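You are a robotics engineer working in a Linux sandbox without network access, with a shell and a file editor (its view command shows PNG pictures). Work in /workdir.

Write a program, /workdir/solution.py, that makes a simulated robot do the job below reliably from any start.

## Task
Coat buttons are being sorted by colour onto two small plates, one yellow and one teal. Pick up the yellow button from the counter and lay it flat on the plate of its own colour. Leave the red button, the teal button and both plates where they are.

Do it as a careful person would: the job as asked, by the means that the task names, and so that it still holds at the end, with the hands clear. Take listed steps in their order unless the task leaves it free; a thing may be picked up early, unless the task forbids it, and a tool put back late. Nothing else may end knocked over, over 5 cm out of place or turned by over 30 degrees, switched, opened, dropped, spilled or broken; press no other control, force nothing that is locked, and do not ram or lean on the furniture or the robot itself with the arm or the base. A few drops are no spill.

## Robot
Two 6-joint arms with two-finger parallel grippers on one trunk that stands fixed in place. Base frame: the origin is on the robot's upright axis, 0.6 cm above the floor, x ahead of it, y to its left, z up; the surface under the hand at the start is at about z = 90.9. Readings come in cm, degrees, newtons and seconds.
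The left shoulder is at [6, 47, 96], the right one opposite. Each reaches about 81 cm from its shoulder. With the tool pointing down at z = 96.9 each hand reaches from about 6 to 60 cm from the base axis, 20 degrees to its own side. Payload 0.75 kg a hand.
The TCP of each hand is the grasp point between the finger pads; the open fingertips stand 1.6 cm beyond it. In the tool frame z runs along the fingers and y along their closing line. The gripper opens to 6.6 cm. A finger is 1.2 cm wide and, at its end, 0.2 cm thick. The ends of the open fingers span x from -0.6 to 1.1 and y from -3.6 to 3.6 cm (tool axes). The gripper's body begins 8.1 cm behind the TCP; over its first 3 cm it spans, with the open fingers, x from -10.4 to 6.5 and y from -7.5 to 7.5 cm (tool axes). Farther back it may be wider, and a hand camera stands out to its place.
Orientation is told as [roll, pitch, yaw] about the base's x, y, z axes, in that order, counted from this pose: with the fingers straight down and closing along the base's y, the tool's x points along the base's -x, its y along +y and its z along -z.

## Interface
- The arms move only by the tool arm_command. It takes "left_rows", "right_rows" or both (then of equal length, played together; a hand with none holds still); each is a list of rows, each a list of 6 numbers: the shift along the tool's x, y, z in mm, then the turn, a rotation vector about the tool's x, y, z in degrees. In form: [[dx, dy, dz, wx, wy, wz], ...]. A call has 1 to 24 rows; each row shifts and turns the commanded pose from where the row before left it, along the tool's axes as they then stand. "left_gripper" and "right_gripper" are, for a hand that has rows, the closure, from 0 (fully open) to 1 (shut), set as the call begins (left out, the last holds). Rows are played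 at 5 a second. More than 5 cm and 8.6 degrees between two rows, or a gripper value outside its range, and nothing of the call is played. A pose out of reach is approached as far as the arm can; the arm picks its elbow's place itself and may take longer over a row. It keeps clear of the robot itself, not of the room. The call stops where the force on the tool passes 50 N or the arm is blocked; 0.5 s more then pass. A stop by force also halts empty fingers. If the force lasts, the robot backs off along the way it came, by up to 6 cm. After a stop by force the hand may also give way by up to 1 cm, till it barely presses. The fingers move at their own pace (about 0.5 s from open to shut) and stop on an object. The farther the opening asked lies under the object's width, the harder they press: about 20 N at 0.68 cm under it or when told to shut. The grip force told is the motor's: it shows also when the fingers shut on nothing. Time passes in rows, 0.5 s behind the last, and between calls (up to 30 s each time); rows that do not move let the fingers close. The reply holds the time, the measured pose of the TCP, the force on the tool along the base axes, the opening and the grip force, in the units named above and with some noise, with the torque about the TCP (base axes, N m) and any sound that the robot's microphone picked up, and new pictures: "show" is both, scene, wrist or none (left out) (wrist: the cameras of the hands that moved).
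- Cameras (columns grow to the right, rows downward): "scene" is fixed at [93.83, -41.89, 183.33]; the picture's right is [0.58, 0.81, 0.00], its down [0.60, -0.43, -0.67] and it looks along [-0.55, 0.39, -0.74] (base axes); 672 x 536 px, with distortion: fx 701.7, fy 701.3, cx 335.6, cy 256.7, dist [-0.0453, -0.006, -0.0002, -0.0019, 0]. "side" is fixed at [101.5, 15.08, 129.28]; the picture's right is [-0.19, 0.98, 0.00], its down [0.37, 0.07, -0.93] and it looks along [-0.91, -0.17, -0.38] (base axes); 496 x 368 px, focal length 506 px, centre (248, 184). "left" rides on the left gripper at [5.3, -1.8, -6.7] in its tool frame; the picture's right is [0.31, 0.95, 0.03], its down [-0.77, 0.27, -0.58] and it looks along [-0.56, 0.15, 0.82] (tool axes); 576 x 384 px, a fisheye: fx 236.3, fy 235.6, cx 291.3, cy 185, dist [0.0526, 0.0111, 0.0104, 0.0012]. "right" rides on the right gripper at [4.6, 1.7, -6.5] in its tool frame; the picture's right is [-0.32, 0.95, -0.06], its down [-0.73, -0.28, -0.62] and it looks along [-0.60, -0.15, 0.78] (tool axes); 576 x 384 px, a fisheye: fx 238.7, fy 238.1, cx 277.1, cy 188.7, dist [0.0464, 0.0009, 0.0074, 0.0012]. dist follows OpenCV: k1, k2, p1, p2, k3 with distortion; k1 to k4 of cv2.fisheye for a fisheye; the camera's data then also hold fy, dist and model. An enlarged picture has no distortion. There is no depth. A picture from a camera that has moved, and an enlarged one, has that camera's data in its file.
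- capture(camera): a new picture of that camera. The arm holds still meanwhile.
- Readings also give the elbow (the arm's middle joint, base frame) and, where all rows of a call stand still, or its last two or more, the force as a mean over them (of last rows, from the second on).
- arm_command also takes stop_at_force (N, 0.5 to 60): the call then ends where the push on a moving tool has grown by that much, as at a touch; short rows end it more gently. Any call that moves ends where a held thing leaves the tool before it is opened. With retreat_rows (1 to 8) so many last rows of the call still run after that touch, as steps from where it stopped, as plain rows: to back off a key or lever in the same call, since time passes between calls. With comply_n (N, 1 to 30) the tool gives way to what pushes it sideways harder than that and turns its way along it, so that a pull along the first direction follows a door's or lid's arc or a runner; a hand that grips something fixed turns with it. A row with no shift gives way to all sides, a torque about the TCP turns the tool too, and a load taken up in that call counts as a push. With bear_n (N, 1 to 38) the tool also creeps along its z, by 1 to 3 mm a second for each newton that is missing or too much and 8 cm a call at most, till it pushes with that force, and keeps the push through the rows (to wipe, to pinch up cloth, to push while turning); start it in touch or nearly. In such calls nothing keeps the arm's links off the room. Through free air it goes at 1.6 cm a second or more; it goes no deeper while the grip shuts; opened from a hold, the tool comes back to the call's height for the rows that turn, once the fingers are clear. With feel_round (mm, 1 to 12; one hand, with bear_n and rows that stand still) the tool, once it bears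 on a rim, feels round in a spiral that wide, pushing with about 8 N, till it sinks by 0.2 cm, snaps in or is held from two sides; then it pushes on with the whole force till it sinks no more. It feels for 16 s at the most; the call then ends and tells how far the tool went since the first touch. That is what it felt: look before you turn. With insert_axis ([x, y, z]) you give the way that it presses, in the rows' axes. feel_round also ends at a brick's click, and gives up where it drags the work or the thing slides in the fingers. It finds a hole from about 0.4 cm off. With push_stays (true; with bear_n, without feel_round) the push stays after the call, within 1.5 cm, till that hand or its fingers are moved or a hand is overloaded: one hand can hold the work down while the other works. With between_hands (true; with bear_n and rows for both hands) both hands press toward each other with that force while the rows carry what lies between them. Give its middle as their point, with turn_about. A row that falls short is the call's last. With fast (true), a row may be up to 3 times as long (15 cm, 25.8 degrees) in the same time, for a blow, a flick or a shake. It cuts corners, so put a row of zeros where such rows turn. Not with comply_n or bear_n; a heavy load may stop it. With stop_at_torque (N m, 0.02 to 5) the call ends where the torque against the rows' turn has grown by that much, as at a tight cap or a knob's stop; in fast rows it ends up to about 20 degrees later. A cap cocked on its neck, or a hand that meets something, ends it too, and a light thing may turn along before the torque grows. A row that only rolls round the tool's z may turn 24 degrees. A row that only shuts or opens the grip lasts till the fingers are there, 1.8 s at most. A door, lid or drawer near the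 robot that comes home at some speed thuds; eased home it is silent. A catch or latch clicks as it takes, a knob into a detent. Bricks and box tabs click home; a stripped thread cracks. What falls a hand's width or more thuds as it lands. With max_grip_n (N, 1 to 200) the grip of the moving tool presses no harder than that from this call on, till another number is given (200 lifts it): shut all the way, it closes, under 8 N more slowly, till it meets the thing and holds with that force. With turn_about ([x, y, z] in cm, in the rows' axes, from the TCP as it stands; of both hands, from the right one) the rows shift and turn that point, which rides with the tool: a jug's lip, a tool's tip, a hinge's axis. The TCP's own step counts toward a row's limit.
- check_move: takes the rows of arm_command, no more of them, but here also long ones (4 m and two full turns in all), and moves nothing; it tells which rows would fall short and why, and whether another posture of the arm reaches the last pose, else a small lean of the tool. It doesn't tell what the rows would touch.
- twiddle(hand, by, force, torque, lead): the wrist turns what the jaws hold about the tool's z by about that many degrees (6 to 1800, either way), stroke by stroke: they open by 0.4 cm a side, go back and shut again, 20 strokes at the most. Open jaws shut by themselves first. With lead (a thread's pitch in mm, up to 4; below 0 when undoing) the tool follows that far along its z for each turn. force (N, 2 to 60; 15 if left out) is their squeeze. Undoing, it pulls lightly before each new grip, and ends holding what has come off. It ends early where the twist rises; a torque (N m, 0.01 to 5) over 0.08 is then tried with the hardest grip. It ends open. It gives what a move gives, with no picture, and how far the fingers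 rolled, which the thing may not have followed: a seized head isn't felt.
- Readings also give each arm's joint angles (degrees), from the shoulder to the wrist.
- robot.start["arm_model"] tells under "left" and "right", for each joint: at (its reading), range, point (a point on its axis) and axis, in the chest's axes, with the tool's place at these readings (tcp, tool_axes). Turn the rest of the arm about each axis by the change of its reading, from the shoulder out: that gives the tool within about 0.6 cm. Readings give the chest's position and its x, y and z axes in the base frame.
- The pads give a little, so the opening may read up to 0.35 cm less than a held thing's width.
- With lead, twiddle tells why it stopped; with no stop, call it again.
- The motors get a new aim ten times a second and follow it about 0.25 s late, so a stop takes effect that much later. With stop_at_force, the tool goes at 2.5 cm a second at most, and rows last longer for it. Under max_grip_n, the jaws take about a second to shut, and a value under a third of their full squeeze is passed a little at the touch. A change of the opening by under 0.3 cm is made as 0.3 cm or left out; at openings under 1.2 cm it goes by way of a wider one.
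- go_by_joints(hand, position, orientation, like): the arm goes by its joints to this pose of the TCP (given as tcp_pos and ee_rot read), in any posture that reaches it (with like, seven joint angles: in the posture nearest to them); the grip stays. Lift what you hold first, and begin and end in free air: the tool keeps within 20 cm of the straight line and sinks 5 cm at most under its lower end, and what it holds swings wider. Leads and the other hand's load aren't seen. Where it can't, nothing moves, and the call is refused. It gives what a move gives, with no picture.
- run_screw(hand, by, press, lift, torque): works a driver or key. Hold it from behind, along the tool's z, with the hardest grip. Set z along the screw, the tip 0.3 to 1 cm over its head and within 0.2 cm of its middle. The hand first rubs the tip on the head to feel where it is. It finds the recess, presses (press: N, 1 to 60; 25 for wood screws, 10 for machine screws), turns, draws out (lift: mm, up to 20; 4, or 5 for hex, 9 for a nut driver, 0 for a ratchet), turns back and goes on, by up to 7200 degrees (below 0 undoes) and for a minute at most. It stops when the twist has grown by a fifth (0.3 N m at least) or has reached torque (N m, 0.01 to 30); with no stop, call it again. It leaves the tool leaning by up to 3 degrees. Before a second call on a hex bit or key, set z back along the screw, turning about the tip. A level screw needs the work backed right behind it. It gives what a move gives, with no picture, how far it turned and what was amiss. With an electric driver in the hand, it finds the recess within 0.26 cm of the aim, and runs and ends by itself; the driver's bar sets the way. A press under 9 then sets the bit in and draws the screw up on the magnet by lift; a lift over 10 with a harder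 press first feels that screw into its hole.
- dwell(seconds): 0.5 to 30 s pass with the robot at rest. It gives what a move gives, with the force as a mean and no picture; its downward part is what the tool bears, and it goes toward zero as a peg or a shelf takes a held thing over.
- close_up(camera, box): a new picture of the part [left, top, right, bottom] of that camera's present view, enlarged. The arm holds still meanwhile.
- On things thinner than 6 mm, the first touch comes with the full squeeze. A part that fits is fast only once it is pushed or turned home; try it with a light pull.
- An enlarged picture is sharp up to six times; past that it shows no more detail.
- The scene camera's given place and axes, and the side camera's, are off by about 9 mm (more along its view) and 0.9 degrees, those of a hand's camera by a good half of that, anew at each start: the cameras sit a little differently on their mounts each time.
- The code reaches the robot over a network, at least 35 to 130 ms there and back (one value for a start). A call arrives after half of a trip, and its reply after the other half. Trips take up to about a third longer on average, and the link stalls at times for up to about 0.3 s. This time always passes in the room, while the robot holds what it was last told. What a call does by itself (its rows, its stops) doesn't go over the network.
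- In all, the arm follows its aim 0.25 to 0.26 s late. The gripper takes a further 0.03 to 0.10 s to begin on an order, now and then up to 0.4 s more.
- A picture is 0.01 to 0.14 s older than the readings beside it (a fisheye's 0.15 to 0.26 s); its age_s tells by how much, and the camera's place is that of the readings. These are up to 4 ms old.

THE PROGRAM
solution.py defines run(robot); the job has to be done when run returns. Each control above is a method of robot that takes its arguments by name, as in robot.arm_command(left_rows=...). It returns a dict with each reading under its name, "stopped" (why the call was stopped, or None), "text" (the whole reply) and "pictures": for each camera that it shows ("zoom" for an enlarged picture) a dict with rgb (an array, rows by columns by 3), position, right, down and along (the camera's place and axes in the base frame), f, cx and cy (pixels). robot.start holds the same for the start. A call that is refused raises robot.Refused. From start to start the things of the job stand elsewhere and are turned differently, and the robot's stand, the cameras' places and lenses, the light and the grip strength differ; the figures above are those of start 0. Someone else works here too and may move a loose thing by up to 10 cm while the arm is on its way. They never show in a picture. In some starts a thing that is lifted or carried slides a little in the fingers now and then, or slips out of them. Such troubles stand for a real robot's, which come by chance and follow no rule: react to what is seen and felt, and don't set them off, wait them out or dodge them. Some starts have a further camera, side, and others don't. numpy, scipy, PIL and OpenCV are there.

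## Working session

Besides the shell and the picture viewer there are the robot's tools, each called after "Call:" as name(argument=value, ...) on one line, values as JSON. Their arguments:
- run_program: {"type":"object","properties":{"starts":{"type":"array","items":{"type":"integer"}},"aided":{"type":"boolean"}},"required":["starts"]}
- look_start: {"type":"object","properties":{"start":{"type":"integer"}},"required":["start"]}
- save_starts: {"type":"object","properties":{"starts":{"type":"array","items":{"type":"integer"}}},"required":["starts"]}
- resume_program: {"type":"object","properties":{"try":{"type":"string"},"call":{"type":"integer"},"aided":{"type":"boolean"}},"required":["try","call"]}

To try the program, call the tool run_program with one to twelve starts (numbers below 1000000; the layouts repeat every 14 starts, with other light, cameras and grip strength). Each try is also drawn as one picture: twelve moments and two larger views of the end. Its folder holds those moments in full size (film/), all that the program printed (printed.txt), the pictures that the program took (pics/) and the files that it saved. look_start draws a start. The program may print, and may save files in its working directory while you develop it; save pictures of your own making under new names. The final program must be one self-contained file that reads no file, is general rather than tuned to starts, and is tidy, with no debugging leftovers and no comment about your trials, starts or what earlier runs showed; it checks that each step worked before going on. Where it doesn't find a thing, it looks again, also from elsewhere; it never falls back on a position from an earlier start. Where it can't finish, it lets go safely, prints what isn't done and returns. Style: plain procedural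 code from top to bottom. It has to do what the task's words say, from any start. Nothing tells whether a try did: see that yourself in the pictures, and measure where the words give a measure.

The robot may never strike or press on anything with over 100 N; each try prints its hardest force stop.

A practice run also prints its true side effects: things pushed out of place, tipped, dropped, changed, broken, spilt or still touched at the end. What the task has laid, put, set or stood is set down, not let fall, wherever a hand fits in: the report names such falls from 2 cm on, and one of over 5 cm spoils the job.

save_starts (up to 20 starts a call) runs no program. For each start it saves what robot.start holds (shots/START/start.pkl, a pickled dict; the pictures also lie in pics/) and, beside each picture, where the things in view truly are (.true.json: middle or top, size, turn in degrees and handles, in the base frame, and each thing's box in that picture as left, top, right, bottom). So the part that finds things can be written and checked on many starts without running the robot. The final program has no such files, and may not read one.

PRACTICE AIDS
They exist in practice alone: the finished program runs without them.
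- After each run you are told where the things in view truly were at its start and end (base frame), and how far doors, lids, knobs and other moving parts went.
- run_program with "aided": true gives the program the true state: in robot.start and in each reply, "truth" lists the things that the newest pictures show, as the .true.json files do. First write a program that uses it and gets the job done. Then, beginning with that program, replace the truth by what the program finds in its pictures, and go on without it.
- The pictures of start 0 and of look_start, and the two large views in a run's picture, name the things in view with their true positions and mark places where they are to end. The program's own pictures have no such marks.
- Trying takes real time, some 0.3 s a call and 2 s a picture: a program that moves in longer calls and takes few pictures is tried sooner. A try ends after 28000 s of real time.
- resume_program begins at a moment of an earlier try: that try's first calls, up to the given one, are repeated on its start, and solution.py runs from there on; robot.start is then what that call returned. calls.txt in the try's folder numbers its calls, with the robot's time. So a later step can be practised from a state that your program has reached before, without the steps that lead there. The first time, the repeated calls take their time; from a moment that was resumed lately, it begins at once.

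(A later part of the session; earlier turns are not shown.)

```bash
cd /workdir && cat dev/core.py
```

```text
"""Pick the yellow button off the counter and lay it flat on the yellow plate.

Lengths are in cm and angles in degrees, in the base frame unless said otherwise.
"""
from itertools import combinations
from types import SimpleNamespace

import cv2
import numpy as np
from scipy.optimize import least_squares
from scipy.spatial.transform import Rotation

UP = np.array([0.0, 0.0, 1.0])
TOOL_DOWN = np.diag([-1.0, 1.0, -1.0])

# The robot.
HANDS = ("left", "right")
WAIST, SHOULDER, ELBOW, WRIST = 0, 1, 3, 5
SLACK = np.array([0.12, 1.0, 0.0, 0.45, 0.06, 0.2, 0.06])  # how far friction lets each joint trail
TIP_CORNER = np.array([1.1, 0.0, 1.6])  # between the fingertips, on the camera's side (tool axes)
TIP_THICKNESS = 0.16
FULL_OPENING = 6.6
PICK_OPENING = 3.6
MAX_LEAN = 35

# Rough sizes and colours of the things.
PLATE_RADIUS, PLATE_HEIGHT = 8.8, 2.0
WELL_RADIUS, WELL_HEIGHT = 4.8, 0.5
BUTTON_RADIUS, BUTTON_HEIGHT = 1.15, 0.4
HOLE_SPAN = 0.8  # between opposite thread holes
HUES = {"yellow": (23, 12), "red": (0, 9), "teal": (90, 18)}  # middle, half width (OpenCV hue)

CARRY_HEIGHT = PLATE_HEIGHT + 1.3


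class Unfinished(Exception):
    """The job can't be taken further."""


# ---------------------------------------------------------------- geometry

def unit(vector):
    return vector / np.linalg.norm(vector)


def flat_distance(a, b):
    return np.linalg.norm(a[:2] - b[:2])


def at_height(point, z):
    return np.array([point[0], point[1], z])


def turn(vector):
    return Rotation.from_rotvec(vector, degrees=True).as_matrix()


def turn_vector(matrix):
    return Rotation.from_matrix(matrix).as_rotvec(degrees=True)


def slope(normal):
    return np.degrees(np.arccos(np.clip(normal[2], -1, 1)))


def tool_axes(heading, lean, roll=0.0):
    """Fingers down, their tips swung by `lean` toward `heading`, closing across it."""
    return Rotation.from_euler("yxz", [-lean, roll, heading], degrees=True).as_matrix() @ TOOL_DOWN


def ahead_and_across(heading):
    axes = turn(UP * heading)
    return axes[:, 0], axes[:, 1]


# ---------------------------------------------------------------- moving

def tool_pose(job, hand):
    axes = Rotation.from_euler("xyz", job.now[f"{hand}_ee_rot"], degrees=True).as_matrix()
    return np.array(job.now[f"{hand}_tcp_pos"]), axes @ TOOL_DOWN


def fingertips(job, hand):
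    position, axes = tool_pose(job, hand)
    return position + axes @ TIP_CORNER


def joints(job, hand):
    return np.array(job.now[f"{hand}_joint angles"])


def shoulder(job, hand):
    return np.add(job.now["arm_model"][hand]["point"][SHOULDER], job.now["chest position"])


def bearing(job, hand, spot):
    way = spot - shoulder(job, hand)
    return np.degrees(np.arctan2(way[1], way[0]))


def short_of(job, hand, spot, distance):
    """The spot, drawn in toward the hand's shoulder."""
    return spot - distance * ahead_and_across(bearing(job, hand, spot))[0]


def in_workspace(job, spot):
    ways = [spot - shoulder(job, hand) for hand in HANDS]
    return any(way[0] > 12 and abs(way[2]) < 12 and np.linalg.norm(way) < 80 for way in ways)


def kinematics(job, hand, angles):
    """TCP, tool axes and the fingertips' Jacobian (per degree) at these joint angles."""
    model = job.now["arm_model"][hand]
    frame, origin = np.eye(3), np.array(job.now["chest position"], float)
    hinges = []
    for axis, point, change in zip(np.array(model["axis"]), np.array(model["point"]),
                                   angles - model["at"]):
        pivot = origin + frame @ point
        hinges.append((frame @ axis, pivot))
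        frame = frame @ turn(axis * change)
        origin = pivot - frame @ point
    position, axes = origin + frame @ model["tcp"], frame @ np.transpose(model["tool_axes"])
    tips = position + axes @ TIP_CORNER
    columns = [np.r_[np.radians(np.cross(axis, tips - pivot)), axis] for axis, pivot in hinges]
    return position, axes, np.transpose(columns)


def least_lean(job, hand, spot, heading=None):
    """The lean that lets the fingertips reach a spot with a bent elbow; over MAX_LEAN if none."""
    model = job.now["arm_model"][hand]
    points = np.array(model["point"])
    upper, fore = np.linalg.norm(np.diff(points[[SHOULDER, ELBOW, WRIST]], axis=0), axis=1)
    wrist = np.array(model["tool_axes"]) @ (points[WRIST] - model["tcp"]) - TIP_CORNER
    heading = bearing(job, hand, spot) if heading is None else heading
    for lean in range(3, 90):
        span = spot + tool_axes(heading, lean) @ wrist - shoulder(job, hand)
        if np.linalg.norm(span) < 0.975 * (upper + fore):
            break
    return lean


def drive(job, hand, change):
    """Turn the joints by `change`, taking up their slack first; idle joints are relaxed."""
    start, lag = joints(job, hand), job.lag[hand]
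    way = np.sign(change) * (abs(change) > 0.08)
    lead = way * np.maximum(SLACK, way * lag)
    count = int(np.ceil(max(abs(change) / [3, 3, 3, 4, 5, 4, 5]) + 1e-6))
    path = [start + lag, start + (lag + lead) / 2]
    path += [start + lead + change * step / count for step in range(count + 1)]
    poses = [kinematics(job, hand, angles)[:2] for angles in path + path[-1:]]
    rows = [np.r_[10 * a.T @ (q - p), turn_vector(a.T @ b)].tolist()
            for (p, a), (q, b) in zip(poses, poses[1:])]
    job.now.update(job.robot.arm_command(**{f"{hand}_rows": rows}))
    moved = joints(job, hand) - start
    lag = lead + change - moved
    job.lag[hand] = np.where(way * moved > 0.15, way * SLACK, lag)


def nudge(job, hand, shift):
    """Shift the fingertips a little, by the three joints that do it most exactly."""
    used = [WAIST, SHOULDER, WRIST]
    change = np.zeros(7)
    change[used] = np.linalg.solve(kinematics(job, hand, joints(job, hand))[2][:3, used], shift)
    drive(job, hand, change)


def settle(job, hand, spot, within=(0.1, 0.3)):
    """Nudge the fingertips to a spot near by, to within so much sideways and in height."""
    for _ in range(5):
        miss = spot - fingertips(job, hand)
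        off = np.array([np.linalg.norm(miss[:2]), abs(miss[2])]) > within
        if not off.any():
            return
        nudge(job, hand, miss)


def travel(job, hand, spot, axes, leg=15.0, holding=False):
    """Take the fingertips along a straight line, leg by leg; stop if the held button is lost."""
    begin, begin_axes = fingertips(job, hand), tool_pose(job, hand)[1]
    swing = turn_vector(axes @ begin_axes.T)
    legs = int(max(np.linalg.norm(spot - begin) / leg, np.linalg.norm(swing) / 40)) + 1
    for share in np.arange(1, legs + 1) / legs:
        goal, goal_axes = begin + (spot - begin) * share, turn(swing * share) @ begin_axes
        angles = joints(job, hand)
        for _ in range(20):
            position, frame, jacobian = kinematics(job, hand, angles)
            miss = np.r_[goal - position - frame @ TIP_CORNER, turn_vector(goal_axes @ frame.T)]
            step = np.linalg.pinv(jacobian) @ miss
            angles = angles + step / max(1, abs(step).max() / 10)
        if np.linalg.norm(miss) > 0.1:
            raise Unfinished("a place is out of the arm's reach")
        drive(job, hand, angles - joints(job, hand))
        if holding and not holds_button(job, hand):
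            return


def touch_down(job, hand, expected):
    """Lower the fingertips till they stall near the expected height, then take the load off."""
    drop = fingertips(job, hand)[2] - expected - 0.5
    if drop > 0.2:
        nudge(job, hand, -UP * drop)
    heights = [fingertips(job, hand)[2]]
    touched = False
    while not touched and heights[-1] > expected - 1.5:
        nudge(job, hand, -UP * 0.2)
        heights.append(fingertips(job, hand)[2])
        steps = 2 if heights[-1] < expected + 0.3 else 4
        touched = len(heights) > steps and heights[-1 - steps] - heights[-1] < 0.04 * steps
    drive(job, hand, np.zeros(7))
    return touched


def opening(job, hand):
    return job.now[f"{hand}_gripper_width"]


def set_opening(job, hand, width):
    job.now.update(job.robot.arm_command(**{
        f"{hand}_rows": [[0.0] * 6] * 4, f"{hand}_gripper": 1 - width / FULL_OPENING}))


def holds_button(job, hand):
    return opening(job, hand) > 0.15 and job.now[f"{hand}_grasp_force"] > 3


def hover(job, hand, spot):
    """Bring the fingertips to a spot in free air, rising clear of the plates first."""
    rise = job.level + 5 - fingertips(job, hand)[2]
    if rise > 1:
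        nudge(job, hand, UP * rise)
    travel(job, hand, spot, tool_axes(bearing(job, hand, spot), least_lean(job, hand, spot)))


def park(job, hand):
    """Draw a hand back toward its own shoulder, out of the other's way and the cameras' view."""
    home = shoulder(job, hand)
    hover(job, hand, home + [20, -14 * np.sign(home[1]), 19])


# ---------------------------------------------------------------- cameras

def make_view(job, camera, picture):
    """A picture with its lens and pose; a hand camera's pose gets the measured corrections."""
    position = np.array(picture["position"], float)
    axes = np.column_stack([picture["right"], picture["down"], picture["along"]])
    if camera in HANDS:
        tips = fingertips(job, camera)
        position += tool_pose(job, camera)[1] @ job.mount.get(camera, np.zeros(3))
        position, axes = tips + job.tilt[camera] @ (position - tips), job.tilt[camera] @ axes
    matrix = np.array([[picture["f"], 0, picture["cx"]],
                       [0, picture.get("fy", picture["f"]), picture["cy"]], [0, 0, 1.0]])
    return SimpleNamespace(
        camera=camera, rgb=np.ascontiguousarray(picture["rgb"], np.uint8), position=position,
        axes=axes, matrix=matrix, dist=np.array(picture.get("dist", np.zeros(5)), float),
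        lens=cv2.fisheye if picture.get("model") == "fisheye" else cv2)


def rays(view, pixels):
    pixels = np.array(pixels, float).reshape(-1, 1, 2)
    ideal = view.lens.undistortPoints(pixels, view.matrix, view.dist).reshape(-1, 2)
    directions = np.c_[ideal, np.ones(len(ideal))] @ view.axes.T
    return directions / np.linalg.norm(directions, axis=1, keepdims=True)


def look(job, camera):
    return make_view(job, camera, job.robot.capture(camera=camera)["pictures"][camera])


def look_closely(job, wide, spot, radius):
    """Enlarge what lies within `radius` of a spot in a wide view; None if it is out of view."""
    local = (spot - wide.position) @ wide.axes
    pixel = wide.lens.projectPoints(local.reshape(1, 1, 3), np.zeros(3), np.zeros(3),
                                    wide.matrix, wide.dist)[0].ravel()
    size = wide.rgb.shape[1::-1]
    if local[2] <= 0 or (pixel < 0).any() or (pixel > size).any():
        return None
    half = np.clip(wide.matrix[0, 0] * radius / np.linalg.norm(local), 40, 130)
    box = np.r_[np.maximum(pixel - half, 0), np.minimum(pixel + half, size)]
    reply = job.robot.close_up(camera=wide.camera, box=box.astype(int).tolist())
    return make_view(job, wide.camera, reply["pictures"]["zoom"])


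# ---------------------------------------------------------------- seeing

def colour_mask(rgb, colour):
    hue, saturation, value = cv2.split(cv2.cvtColor(cv2.GaussianBlur(rgb, (3, 3), 0),
                                                    cv2.COLOR_RGB2HSV))
    middle, half = HUES[colour]
    near = abs((hue.astype(int) - middle + 90) % 180 - 90) <= half
    return (near & (value > 45) & (saturation * (value / 255) > 24)).astype(np.uint8)


def circle_through(points):
    solution = np.linalg.lstsq(np.c_[2 * points, np.ones(len(points))],
                               (points ** 2).sum(axis=1), rcond=None)[0]
    return solution[:2], np.sqrt(max(solution[2] + solution[:2] @ solution[:2], 1e-12))


def fit_outline(points, tolerance):
    """The circle round a partly hidden disc: its middle, its radius and the share that is seen."""
    best, best_score = None, 5
    for trio in np.random.default_rng(0).integers(len(points), size=(120, 3)):
        middle, radius = circle_through(points[trio])
        if radius > np.ptp(points, axis=0).max():
            continue
        error = np.linalg.norm(points - middle, axis=1) / radius - 1
        score = (abs(error) < tolerance).sum() - (error > tolerance).sum()
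        if score > best_score:
            best, best_score = points[abs(error) < tolerance], score
    if best is None:
        return None, 0.0, 0.0
    middle, radius = circle_through(best)
    angles = np.sort(np.arctan2(*(best - middle).T))
    gaps = np.diff(angles, append=angles[0] + 2 * np.pi)
    return middle, radius, gaps[gaps < 0.6].sum() / (2 * np.pi)


def find_discs(view, colour):
    """Level discs of a colour, as (way to the middle, radius, share seen) per cm below the camera."""
    discs = []
    outlines = cv2.findContours(colour_mask(view.rgb, colour), cv2.RETR_EXTERNAL,
                                cv2.CHAIN_APPROX_NONE)[0]
    for outline in sorted(outlines, key=cv2.contourArea, reverse=True):
        area = cv2.contourArea(outline)
        if area < 25:
            continue
        directions = rays(view, outline)
        if directions[:, 2].max() > -0.1:
            continue
        points = directions[:, :2] / -directions[:, 2:]
        middle, radius, share = fit_outline(points, 0.03 + 1.5 / np.sqrt(area))
        if share > 0.3:
            discs.append((np.r_[middle, -1.0], radius, share))
    return discs


def find_plate(job, view, colour="yellow"):
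    """The middle of a plate's rim."""
    depth = view.position[2] - job.level - PLATE_HEIGHT
    for way, radius, _ in find_discs(view, colour):
        middle = view.position + way * depth
        if 0.8 < radius * depth / PLATE_RADIUS < 1.25 and in_workspace(job, middle):
            return middle
    return None


def find_buttons(job, view, colour="yellow"):
    """The tops of what look like buttons on the counter, the nearest to the plate first."""
    depth = view.position[2] - job.level - BUTTON_HEIGHT
    spots = [view.position + way * depth for way, radius, share in find_discs(view, colour)
             if share > 0.5 and 0.7 < radius * depth / BUTTON_RADIUS < 1.7]
    return sorted((spot for spot in spots if in_workspace(job, spot)),
                  key=lambda spot: flat_distance(spot, job.plate))


def find_holes(view):
    """The pixels of a yellow button's four thread holes, in order round their middle."""
    red = cv2.GaussianBlur(view.rgb[:, :, 0], (3, 3), 0)
    around = cv2.morphologyEx(red, cv2.MORPH_CLOSE, np.ones((45, 45), np.uint8))
    dark = ((red < 0.65 * around) & (around > 50)).astype(np.uint8)
    _, _, stats, middles = cv2.connectedComponentsWithStats(dark)
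    yellow = colour_mask(view.rgb, "yellow")
    spots = []
    for (left, top, width, height, area), middle in zip(stats[1:], middles[1:]):
        patch = yellow[max(top - height, 0):top + 2 * height, max(left - width, 0):left + 2 * width]
        if area >= max(8, 0.45 * width * height) and patch.mean() > 0.6:
            spots.append((area, *middle))
    for four in map(np.array, combinations(sorted(spots, reverse=True)[:12], 4)):
        areas, pixels = four[:, 0], four[:, 1:]
        spokes = pixels - pixels.mean(axis=0)
        pixels = pixels[np.argsort(np.arctan2(*spokes.T))]
        skew = np.linalg.norm(pixels[0] - pixels[1] + pixels[2] - pixels[3])
        spread = cv2.contourArea(pixels.astype(np.float32)) / areas.mean()
        if skew < 0.12 * np.linalg.norm(spokes) and 4 < spread < 25 and areas[0] < 2 * areas[3]:
            return pixels
    return None


def button_pose(view, holes):
    """The normal of the plane where the holes form a square, and the way to them per cm of span."""
    directions = rays(view, holes)

    def corners(tilt):
        return directions / -(directions @ turn(np.r_[tilt, 0]) @ UP)[:, None]

    def unsquareness(tilt):
        a, b = corners(tilt)[:2] - corners(tilt)[2:]
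        return np.array([a @ a - b @ b, 2 * a @ b]) / (a @ a + b @ b)

    tilt = least_squares(unsquareness, np.zeros(2), method="lm").x
    points = corners(tilt)
    return turn(np.r_[tilt, 0]) @ UP, points.mean(axis=0) / np.linalg.norm(points[0] - points[2])


def find_mount_error(job, hand, view):
    """How far the hand camera sits from its given place (tool axes), from both fingertips."""
    yellow = cv2.morphologyEx(colour_mask(view.rgb, "yellow"), cv2.MORPH_OPEN, np.ones((5, 5)))
    if yellow.mean() < 0.1:
        return None
    warmth = cv2.GaussianBlur(view.rgb @ np.array([1.0, 0.0, -0.5]), (5, 5), 0)
    bright = warmth > 0.5 * np.median(warmth[yellow > 0])
    backdrop = cv2.fillConvexPoly(np.zeros_like(yellow),
                                  cv2.convexHull(cv2.findNonZero(yellow * bright)), 1)
    fingers = cv2.morphologyEx(cv2.erode(backdrop, np.ones((15, 15))) * ~bright,
                               cv2.MORPH_OPEN, np.ones((5, 5)))
    outlines = cv2.findContours(fingers, cv2.RETR_EXTERNAL, cv2.CHAIN_APPROX_NONE)[0]
    if len(outlines) < 2:
        return None
    axes = job.tilt[hand] @ tool_pose(job, hand)[1]
    ends = []
    for outline in sorted(outlines, key=cv2.contourArea)[-2:]:
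        ways = rays(view, outline) @ axes
        ways /= np.hypot(ways[:, :1], ways[:, 2:])
        ends.append(ways[ways[:, 0] > ways[:, 0].max() - 0.003].mean(axis=0))
    apart = opening(job, hand) + TIP_THICKNESS
    to_tips = np.mean(ends, axis=0) * apart / np.linalg.norm(ends[0] - ends[1])
    error = (fingertips(job, hand) - view.position) @ axes - to_tips
    level_ends = abs(ends[0][0] - ends[1][0]) < 0.015
    return error if level_ends and np.linalg.norm(error) < 2.5 else None


def sight_button(job, wide, spot, radius):
    """Look closely near a spot for the yellow button; gives what button_pose gives, or None."""
    close = look_closely(job, wide, spot, radius)
    holes = None if close is None else find_holes(close)
    return None if holes is None else button_pose(close, holes)


# ---------------------------------------------------------------- finding the things

def cameras(job):
    """The working hand's camera first, then the fixed ones, then the rest."""
    order = [job.hand, "scene", "side", *HANDS]
    return [camera for camera in dict.fromkeys(order) if camera in job.robot.start["pictures"]]


def range_plate(job, view):
    """Set the yellow plate's place and the counter's height from how large the plate looks."""
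    for way, radius, share in find_discs(view, "yellow"):
        middle = view.position + way * PLATE_RADIUS / radius
        if share > 0.45 and in_workspace(job, middle):
            job.plate, job.level = middle, middle[2] - PLATE_HEIGHT
            return True
    return False


def survey(job):
    for hand in (None, *HANDS):
        if hand:
            park(job, hand)
        if any(range_plate(job, look(job, camera)) for camera in cameras(job)):
            return
    raise Unfinished("the yellow plate was not found")


def update_plate(job, view):
    middle = find_plate(job, view)
    if middle is not None:
        job.plate = middle
    return middle is not None


def spot_button(job, view):
    """Where this view shows the yellow button, on the counter or on its plate; else None."""
    for spot in find_buttons(job, view)[:3]:
        if sight_button(job, view, spot, 3):
            return spot
    sighting = update_plate(job, view) and sight_button(job, view, job.plate, PLATE_RADIUS + 1)
    if sighting:
        way = sighting[1]
        return view.position + way * (job.plate[2] - 0.5 - view.position[2]) / way[2]
    return None


def search_button(job):
    """Look with every camera, and again with the hands elsewhere, till the button is found."""
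    moves = [(None, None)]
    for hand in sorted(HANDS, key=lambda hand: hand != job.hand):
        moves.append((hand, None))
    for hand in sorted(HANDS, key=lambda hand: flat_distance(shoulder(job, hand), job.plate)):
        beyond = max(flat_distance(shoulder(job, hand), job.plate) - 58, 0)
        moves += [(hand, short_of(job, hand, job.plate, beyond + back) + 14 * UP)
                  for back in (18, 2)] + [(hand, None)]
    for hand, lookout in moves:
        if lookout is not None:
            hover(job, hand, lookout)
        elif hand:
            park(job, hand)
        for camera in cameras(job):
            job.button = spot_button(job, look(job, camera))
            if job.button is not None:
                return
    raise Unfinished("the yellow button was not found")


# ---------------------------------------------------------------- the steps of the job

def choose_hand(job):
    """Take the hand that reaches button and plate most upright, and park the other."""
    def strain(hand):
        leans = least_lean(job, hand, job.button), least_lean(job, hand, job.plate) - 12
        return max(leans) - 4 * (hand == job.hand)

    job.hand, other = sorted(HANDS, key=strain)
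    if flat_distance(fingertips(job, other), shoulder(job, other)) > 27:
        park(job, other)


def calibrate(job, hand):
    """Show the fingertips to the hand's camera against the yellow plate."""
    set_opening(job, hand, 3.0)
    for height in (12, 9, 7, 8, 6):
        lean = least_lean(job, hand, short_of(job, hand, job.plate, height - 3) + height * UP)
        back = (height - PLATE_HEIGHT) * np.tan(np.radians(28 + min(lean, 20)))
        hover(job, hand, at_height(short_of(job, hand, job.plate, back), job.level + height))
        wide = look(job, hand)
        if not range_plate(job, wide):
            survey(job)
            continue
        error = find_mount_error(job, hand, look_closely(job, wide, fingertips(job, hand), 3.6))
        if error is not None:
            job.mount[hand] = error
            return
    job.mount[hand] = np.zeros(3)


def measure_button(job, hand, radius, touching=False):
    """Set the button's place and normal from the hand's camera; False if it isn't there.

    A button on the counter lies level, so it also shows how the hand is truly tilted,
    and, with the fingertips touching beside it, how large it truly is.
    """
    wide = look(job, hand)
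    sighting = sight_button(job, wide, job.button, radius)
    if not sighting:
        return False
    normal, way = sighting
    tips = fingertips(job, hand)
    spot = wide.position + way * job.hole_span
    job.on_counter = (flat_distance(spot, job.plate) > PLATE_RADIUS + 2 or
                      any(flat_distance(spot, disc) < 2 for disc in find_buttons(job, wide)))
    if job.on_counter:
        span = (normal @ (tips - wide.position) + BUTTON_HEIGHT) / (normal @ way)
        if touching and abs(span / HOLE_SPAN - 1) < 0.12:
            job.hole_span = span
        levelling = turn(np.degrees(np.cross(normal, UP)))
        job.tilt[hand] = levelling @ job.tilt[hand]
        spot, normal = tips + levelling @ (wide.position + way * job.hole_span - tips), UP
        job.level = spot[2] - BUTTON_HEIGHT
    job.button, job.button_normal = spot, normal
    return True


def find_neighbours(job, hand):
    """What the fingers must keep off, as (middle, radius)."""
    view = look(job, hand)
    update_plate(job, view)
    plates = [job.plate, find_plate(job, view, "teal")]
    return ([(plate, PLATE_RADIUS) for plate in plates if plate is not None] +
            [(button, BUTTON_RADIUS) for button in find_buttons(job, view, "red")])


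def plan_grip(job, hand):
    """The heading and lean that keep the hand upright and the fingers off their neighbours."""
    neighbours = find_neighbours(job, hand)
    place_lean = least_lean(job, hand, place_spot(job, hand))
    options = []
    for twist in range(-75, 76, 15):
        heading = bearing(job, hand, job.button) + twist
        lean = max(least_lean(job, hand, job.button, heading), place_lean - 12)
        ahead, across = ahead_and_across(heading)
        if job.on_counter:
            fingers = [job.button + side * (PICK_OPENING / 2 + 0.2 * rise) * across
                       - rise * np.tan(np.radians(lean)) * ahead
                       for side in (-1, 1) for rise in (0, PLATE_HEIGHT)]
            crowding = max(0, *(radius + 1.2 - flat_distance(finger, middle)
                                for finger in fingers for middle, radius in neighbours))
        else:
            crowding = abs(across @ (job.button - job.plate)) / PLATE_RADIUS
        if lean <= MAX_LEAN:
            options.append((lean + 0.1 * abs(twist) + 40 * crowding, heading, lean))
    if not options:
        raise Unfinished("the yellow button is out of reach")
    return min(options)[1:]


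def level_axes(job, hand, heading, lean, normal=UP):
    """The tool axes to ask for so that both fingertips truly stand equally high over a surface."""
    normal = job.tilt[hand].T @ normal
    roll = -np.degrees(np.arctan2(normal @ ahead_and_across(heading)[1], normal[2]))
    return tool_axes(heading, lean, np.clip(roll, -15, 15))


def grip_spot(job, hand):
    """Where the fingertips' corner goes so that the pads' lowest part meets the button's middle."""
    axes = job.tilt[hand] @ tool_pose(job, hand)[1]
    lean = max(-axes[:, 0] @ job.button_normal, 0.01)
    ahead = unit(np.cross(axes[:, 1], UP))
    return job.button - BUTTON_HEIGHT * job.button_normal - min(0.45, 0.1 / lean) * ahead


def straddle_button(job, hand):
    """Stand the open fingertips on either side of the button; False if that did not work."""
    hover(job, hand, at_height(short_of(job, hand, job.button, 1.5), job.level + 7))
    set_opening(job, hand, PICK_OPENING)
    if not measure_button(job, hand, 6):
        return False
    heading, lean = plan_grip(job, hand)
    ahead, across = ahead_and_across(heading)
    travel(job, hand, job.button + 3.3 * UP - 0.4 * ahead,
           level_axes(job, hand, heading, lean + 4, job.button_normal))
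    planned = job.button
    if not measure_button(job, hand, 2.5):
        return False
    for _ in range(4):
        if flat_distance(job.button, planned) > 2:
            return False
        spot = grip_spot(job, hand)
        settle(job, hand, spot + 1.2 * UP)
        touched = touch_down(job, hand, spot[2])
        if not touched or not measure_button(job, hand, 2.2, touching=True):
            return False
        miss = grip_spot(job, hand) - fingertips(job, hand)
        if abs(miss @ ahead) < 0.2 and abs(miss @ across) < 0.35 and abs(miss[2]) < 0.6:
            return True
        nudge(job, hand, 1.4 * UP)
    return False


def pick_up(job, hand):
    if not straddle_button(job, hand):
        return False
    job.grip_lean = np.degrees(np.arcsin(-tool_pose(job, hand)[1][2, 0]))
    set_opening(job, hand, 0.0)
    if opening(job, hand) < 2 * BUTTON_RADIUS * job.hole_span / HOLE_SPAN - 0.5:
        set_opening(job, hand, PICK_OPENING)
        return False
    settle(job, hand, at_height(fingertips(job, hand), job.level + CARRY_HEIGHT), (1.0, 0.3))
    return holds_button(job, hand)


def place_spot(job, hand):
    """The middle of the plate's well, or a little short of it at a long reach."""
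    middle = at_height(job.plate, job.level + WELL_HEIGHT)
    short = np.clip((least_lean(job, hand, middle) - 18) / 5, 0, 1.8)
    return short_of(job, hand, middle, 0.4 + short)


def lay_down(job, hand):
    """Carry the button low to the plate, set it down there and let go, unless it slips out."""
    for _ in range(4):
        if not any(update_plate(job, look(job, camera)) for camera in cameras(job)):
            travel(job, hand, short_of(job, hand, fingertips(job, hand), 4),
                   tool_pose(job, hand)[1], holding=True)
            continue
        spot = place_spot(job, hand)
        if flat_distance(spot, fingertips(job, hand)) < 0.8:
            set_down(job, hand, spot[2])
            return
        if least_lean(job, hand, spot) > MAX_LEAN:
            set_down(job, hand, job.level)
            return
        above = at_height(spot, job.level + CARRY_HEIGHT)
        lean = max(least_lean(job, hand, above), job.grip_lean + 3)
        travel(job, hand, above, level_axes(job, hand, bearing(job, hand, spot), lean),
               leg=6.0, holding=True)
        if not holds_button(job, hand):
            return
    raise Unfinished("the hand could not be brought over the yellow plate")


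def set_down(job, hand, height):
    touch_down(job, hand, height)
    set_opening(job, hand, 2 * BUTTON_RADIUS + 0.7)
    nudge(job, hand, 4 * UP)


def lies_in_well(job, hand):
    """From well above, with the hand clear: does the button lie flat on the plate's floor?"""
    hover(job, hand, short_of(job, hand, place_spot(job, hand), 5) + 11 * UP)
    wide = look(job, hand)
    update_plate(job, wide)
    sighting = sight_button(job, wide, job.plate - UP, WELL_RADIUS + 1)
    if not sighting:
        return False
    normal, way = sighting
    spot = wide.position + way * job.hole_span
    return slope(normal) < 5 and flat_distance(spot, job.plate) < WELL_RADIUS - 0.7


def run(robot):
    job = SimpleNamespace(
        robot=robot, now=dict(robot.start), hand=None, mount={}, hole_span=HOLE_SPAN,
        lag={hand: np.zeros(7) for hand in HANDS}, tilt={hand: np.eye(3) for hand in HANDS})
    job.level = min(fingertips(job, hand)[2] for hand in HANDS) - 10
    try:
        survey(job)
        for _ in range(8):
            search_button(job)
            choose_hand(job)
            if job.hand not in job.mount:
                calibrate(job, job.hand)
            if not pick_up(job, job.hand):
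                continue
            lay_down(job, job.hand)
            if lies_in_well(job, job.hand):
                print("The yellow button lies flat on the yellow plate.")
                return
        raise Unfinished("the attempts are used up")
    except (Unfinished, robot.Refused) as reason:
        print(f"Not done: the yellow button is not laid on the yellow plate ({reason}).")
        if job.hand:
            if holds_button(job, job.hand):
                set_down(job, job.hand, job.level)
            nudge(job, job.hand, 6 * UP)
```

```bash
cd /workdir && cat dev/tail.py && ls runs && cat runs/005_start6/log.txt
```

```text
# ======== development logging (not part of the final program)
import pickle as _pk, traceback as _tb, sys as _sys
np.set_printoptions(precision=2,suppress=True,linewidth=200)
_LOG=[]; _F=[None]; _J=[None]
def _say(*a): print(*a,file=_F[0],flush=True)
class _Rec:
    def __init__(s,r): s.r=r; s.start=r.start; s.Refused=r.Refused; _LOG.append(('start','',{},r.start))
    def __getattr__(s,n):
        def f(**k):
            r=getattr(s.r,n)(**k); st=[x.name for x in _tb.extract_stack() if x.name not in('f','w','drive','nudge','look','look_closely','<genexpr>')]; tag=st[-1]
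            _LOG.append((n,'/'.join(st[-2:]),k,r))
            if n=='arm_command':
                h='left' if 'left_rows' in k else 'right'; j=SimpleNamespace(now=r)
                _say('   .%3d %-11s'%(len(_LOG)-1,tag),h[0],'t%.0f'%r['t'],fingertips(j,h),r[h+'_ee_rot'],'Fz',r[h+'_ft_force'][2],'w',r[h+'_gripper_width'],r[h+'_grasp_force'],r['stopped'] or '',r.get('sound',''))
            return r
        return f
def _wrap(n):
    g=globals()[n]
    def w(job,*a,**k):
        _J[0]=job; r=g(job,*a,**k); x=''
        if n=='measure_button' and r: x='btn %s miss %s tilt %s span %.3f ctr %s'%(job.button,grip_spot(job,job.hand)-fingertips(job,job.hand),turn_vector(job.tilt[job.hand]),job.hole_span,job.on_counter)+' roll %.1f'%np.degrees((job.tilt[job.hand]@tool_pose(job,job.hand)[1])[2,1])
        if n in('range_plate','update_plate'): x='%s %s'%(a[0].camera,getattr(job,'plate',None))
        if n=='spot_button': x=a[0].camera
        if n=='touch_down': x='expected %.2f got %.2f'%(a[1],fingertips(job,a[0])[2])
        if n=='choose_hand': x=job.hand
        _say('%3d'%(len(_LOG)-1),n,r,x); return r
    globals()[n]=w
for _n in 'range_plate update_plate spot_button choose_hand find_mount_error measure_button plan_grip touch_down pick_up lay_down lies_in_well'.split(): _wrap(_n)
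_run=globals().get('experiment',run)
def run(robot):
    _F[0]=open('log.txt','w')
    try: _run(_Rec(robot))
    finally: _pk.dump(_LOG,open('log.pkl','wb'))
003_start0
004_start1
004_start12
004_start3
004_start6
004_start7
004_start9
005_start6
005_start7
005_start9
  1 range_plate True scene [52.76  4.07 95.37]
  3 spot_button [41.02 -0.27 93.77] scene
   .  4 travel      r t3 [ 25.64 -22.55 111.29] [0.3, -1.1, 17.6] Fz 7.7 w 6.59 0.0  
   .  5 travel      r t5 [ 25.93 -33.1  115.19] [0.0, -3.2, 34.8] Fz 9.3 w 6.59 0.1  
  5 choose_hand None left
   .  6 set_opening l t7 [ 26.14  10.14 111.32] [0.5, 0.4, -0.1] Fz 1.0 w 3.0 0.1  
   .  7 travel      l t10 [ 35.82  10.37 108.08] [-0.7, -5.3, -21.1] Fz -11.1 w 3.0 0.1  
   .  8 travel      l t12 [ 45.4   11.   105.36] [-0.4, -11.8, -42.6] Fz -10.8 w 3.0 0.0  
  9 range_plate True left [49.97  1.56 94.21]
 10 find_mount_error None 
   . 11 travel      l t14 [ 45.     6.79 101.18] [0.3, -11.9, -46.1] Fz -9.4 w 3.0 0.1  
 12 range_plate True left [49.96  1.63 94.02]
 13 find_mount_error [0.16 0.39 0.06] 
   . 14 travel      l t16 [40.11  1.09 98.58] [0.1, -12.2, -53.4] Fz -8.9 w 3.0 0.0  
   . 15 set_opening l t17 [40.15  1.06 98.6 ] [0.1, -12.3, -53.6] Fz -9.1 w 3.59 0.1  
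 17 measure_button True btn [38.65 -2.38 92.89] miss [-1.75 -3.1  -6.11] tilt [ 0.07 -2.25  0.  ] span 0.800 ctr True roll 2.0
 18 update_plate True left [49.71  2.35 94.49]
 18 plan_grip (np.float64(-56.519717768143636), 11) 
   . 19 travel      l t19 [38.48 -2.24 96.91] [-1.8, -15.8, -55.9] Fz 7.7 w 3.59 0.1  
 21 measure_button True btn [38.4  -2.34 92.73] miss [-0.29  0.2  -4.58] tilt [ 0.58 -1.02 -0.01] span 0.800 ctr True roll -0.6
   . 22 settle      l t21 [37.86 -2.06 93.26] [-2.0, -11.3, -55.9] Fz -4.5 w 3.59 0.0  
   . 23 settle      l t22 [38.21 -1.9  93.24] [-2.1, -11.4, -55.5] Fz -2.5 w 3.59 0.1  
   . 24 settle      l t24 [38.17 -2.23 93.45] [-2.1, -12.0, -55.4] Fz -0.3 w 3.59 0.0  
   . 25 settle      l t25 [38.13 -2.   93.58] [-2.3, -11.7, -55.1] Fz -8.8 w 3.59 0.1  
   . 26 touch_down  l t26 [38.18 -2.07 93.1 ] [-2.5, -11.8, -54.6] Fz 1.2 w 3.59 0.0  
   . 27 touch_down  l t28 [37.88 -1.75 92.22] [-2.7, -10.2, -54.2] Fz -4.3 w 3.59 0.1  
   . 28 touch_down  l t29 [37.88 -1.72 92.19] [-2.7, -10.1, -54.1] Fz 8.2 w 3.59 0.0  
   . 29 touch_down  l t30 [37.87 -1.72 92.19] [-2.7, -10.1, -54.1] Fz 4.0 w 3.63 0.2  
   . 30 touch_down  l t32 [37.74 -1.61 92.24] [-2.8, -9.6, -53.7] Fz -7.0 w 3.59 0.1  
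 30 touch_down True expected 92.33 got 92.24
 32 measure_button True btn [38.45 -2.35 92.64] miss [ 0.44 -0.37 -0.  ] tilt [ 0.48 -0.93 -0.01] span 0.809 ctr True roll -1.7
   . 33 straddle_button l t33 [37.51 -1.3  93.03] [-2.9, -9.5, -53.4] Fz -4.3 w 3.59 0.1  
   . 34 settle      l t35 [38.01 -1.8  93.18] [-3.2, -11.3, -52.9] Fz -7.0 w 3.59 0.1  
   . 35 settle      l t36 [38.28 -2.27 93.54] [-3.4, -12.9, -52.4] Fz 6.2 w 3.59 0.2  
   . 36 settle      l t37 [38.18 -2.03 93.67] [-3.5, -12.1, -52.1] Fz 6.4 w 3.59 0.1  
   . 37 touch_down  l t39 [38.13 -2.05 93.04] [-3.6, -11.9, -52.1] Fz 7.3 w 3.59 0.1  
   . 38 touch_down  l t40 [38.   -1.94 92.25] [-3.7, -10.9, -51.9] Fz -3.8 w 3.59 0.0  
   . 39 touch_down  l t41 [37.98 -1.9  92.25] [-3.7, -10.7, -51.7] Fz 0.1 w 3.59 0.1  
   . 40 touch_down  l t43 [37.97 -1.9  92.25] [-3.6, -10.6, -51.7] Fz -1.7 w 3.63 0.6  
   . 41 touch_down  l t44 [37.97 -1.9  92.25] [-3.6, -10.6, -51.7] Fz -3.7 w 3.63 0.0  
 41 touch_down True expected 92.24 got 92.25
 43 measure_button True btn [38.42 -2.36 92.65] miss [ 0.17 -0.1   0.  ] tilt [ 0.59 -1.01 -0.01] span 0.805 ctr True roll -2.4
   . 44 set_opening l t46 [37.94 -1.8  92.23] [-3.6, -10.3, -51.2] Fz 0.2 w 2.15 30.0  
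   . 45 settle      l t48 [37.77 -1.66 94.98] [-3.8, -12.1, -51.2] Fz -1.4 w 2.15 29.8  
   . 46 settle      l t49 [37.89 -2.01 95.5 ] [-4.1, -13.2, -51.2] Fz -1.5 w 2.15 29.8  
 46 pick_up True 
 47 update_plate True left [49.27  2.24 94.25]
   . 48 travel      l t51 [43.56  0.06 96.54] [-3.2, -18.0, -48.4] Fz 4.3 w 2.15 30.2  
   . 49 travel      l t52 [48.61  3.   95.25] [-1.3, -19.2, -45.5] Fz -6.6 w 2.15 29.8  
 50 update_plate True left [49.95  2.17 94.25]
   . 51 travel      l t54 [49.4   2.65 95.63] [-1.1, -21.1, -45.3] Fz -5.7 w 2.15 30.0  
 52 update_plate True left [50.01  2.08 94.25]
   . 53 touch_down  l t55 [49.5   2.62 93.08] [-1.1, -19.0, -45.3] Fz -0.8 w 2.15 29.9  
   . 54 touch_down  l t56 [49.58  2.48 93.26] [-1.1, -19.2, -45.3] Fz -4.4 w 2.15 29.6  
   . 55 touch_down  l t58 [49.68  2.43 93.73] [-1.1, -19.4, -45.3] Fz 3.1 w 2.15 30.2  
   . 56 touch_down  l t59 [49.76  2.31 93.96] [-1.1, -19.6, -45.3] Fz -7.1 w 2.15 30.7  
   . 57 touch_down  l t60 [49.99  2.18 94.57] [-0.8, -20.4, -45.4] Fz 4.6 w 2.15 30.0  
   . 58 touch_down  l t62 [50.18  2.02 95.76] [-0.8, -21.5, -45.4] Fz -8.1 w 2.15 30.1  
 58 touch_down True expected 92.75 got 95.76
   . 59 set_opening l t64 [50.18  1.95 95.39] [-0.8, -21.5, -45.4] Fz 7.5 w 3.03 0.2  
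   . 60 set_down    l t65 [ 50.04   1.99 100.21] [-0.8, -25.6, -45.5] Fz -1.0 w 3.03 0.1  
 60 lay_down None 
   . 61 travel      l t67 [ 45.63   6.43 104.32] [0.2, -18.8, -45.5] Fz 4.5 w 3.03 0.0  
 62 update_plate True left [49.88  2.33 94.25]
 63 lies_in_well True 
```

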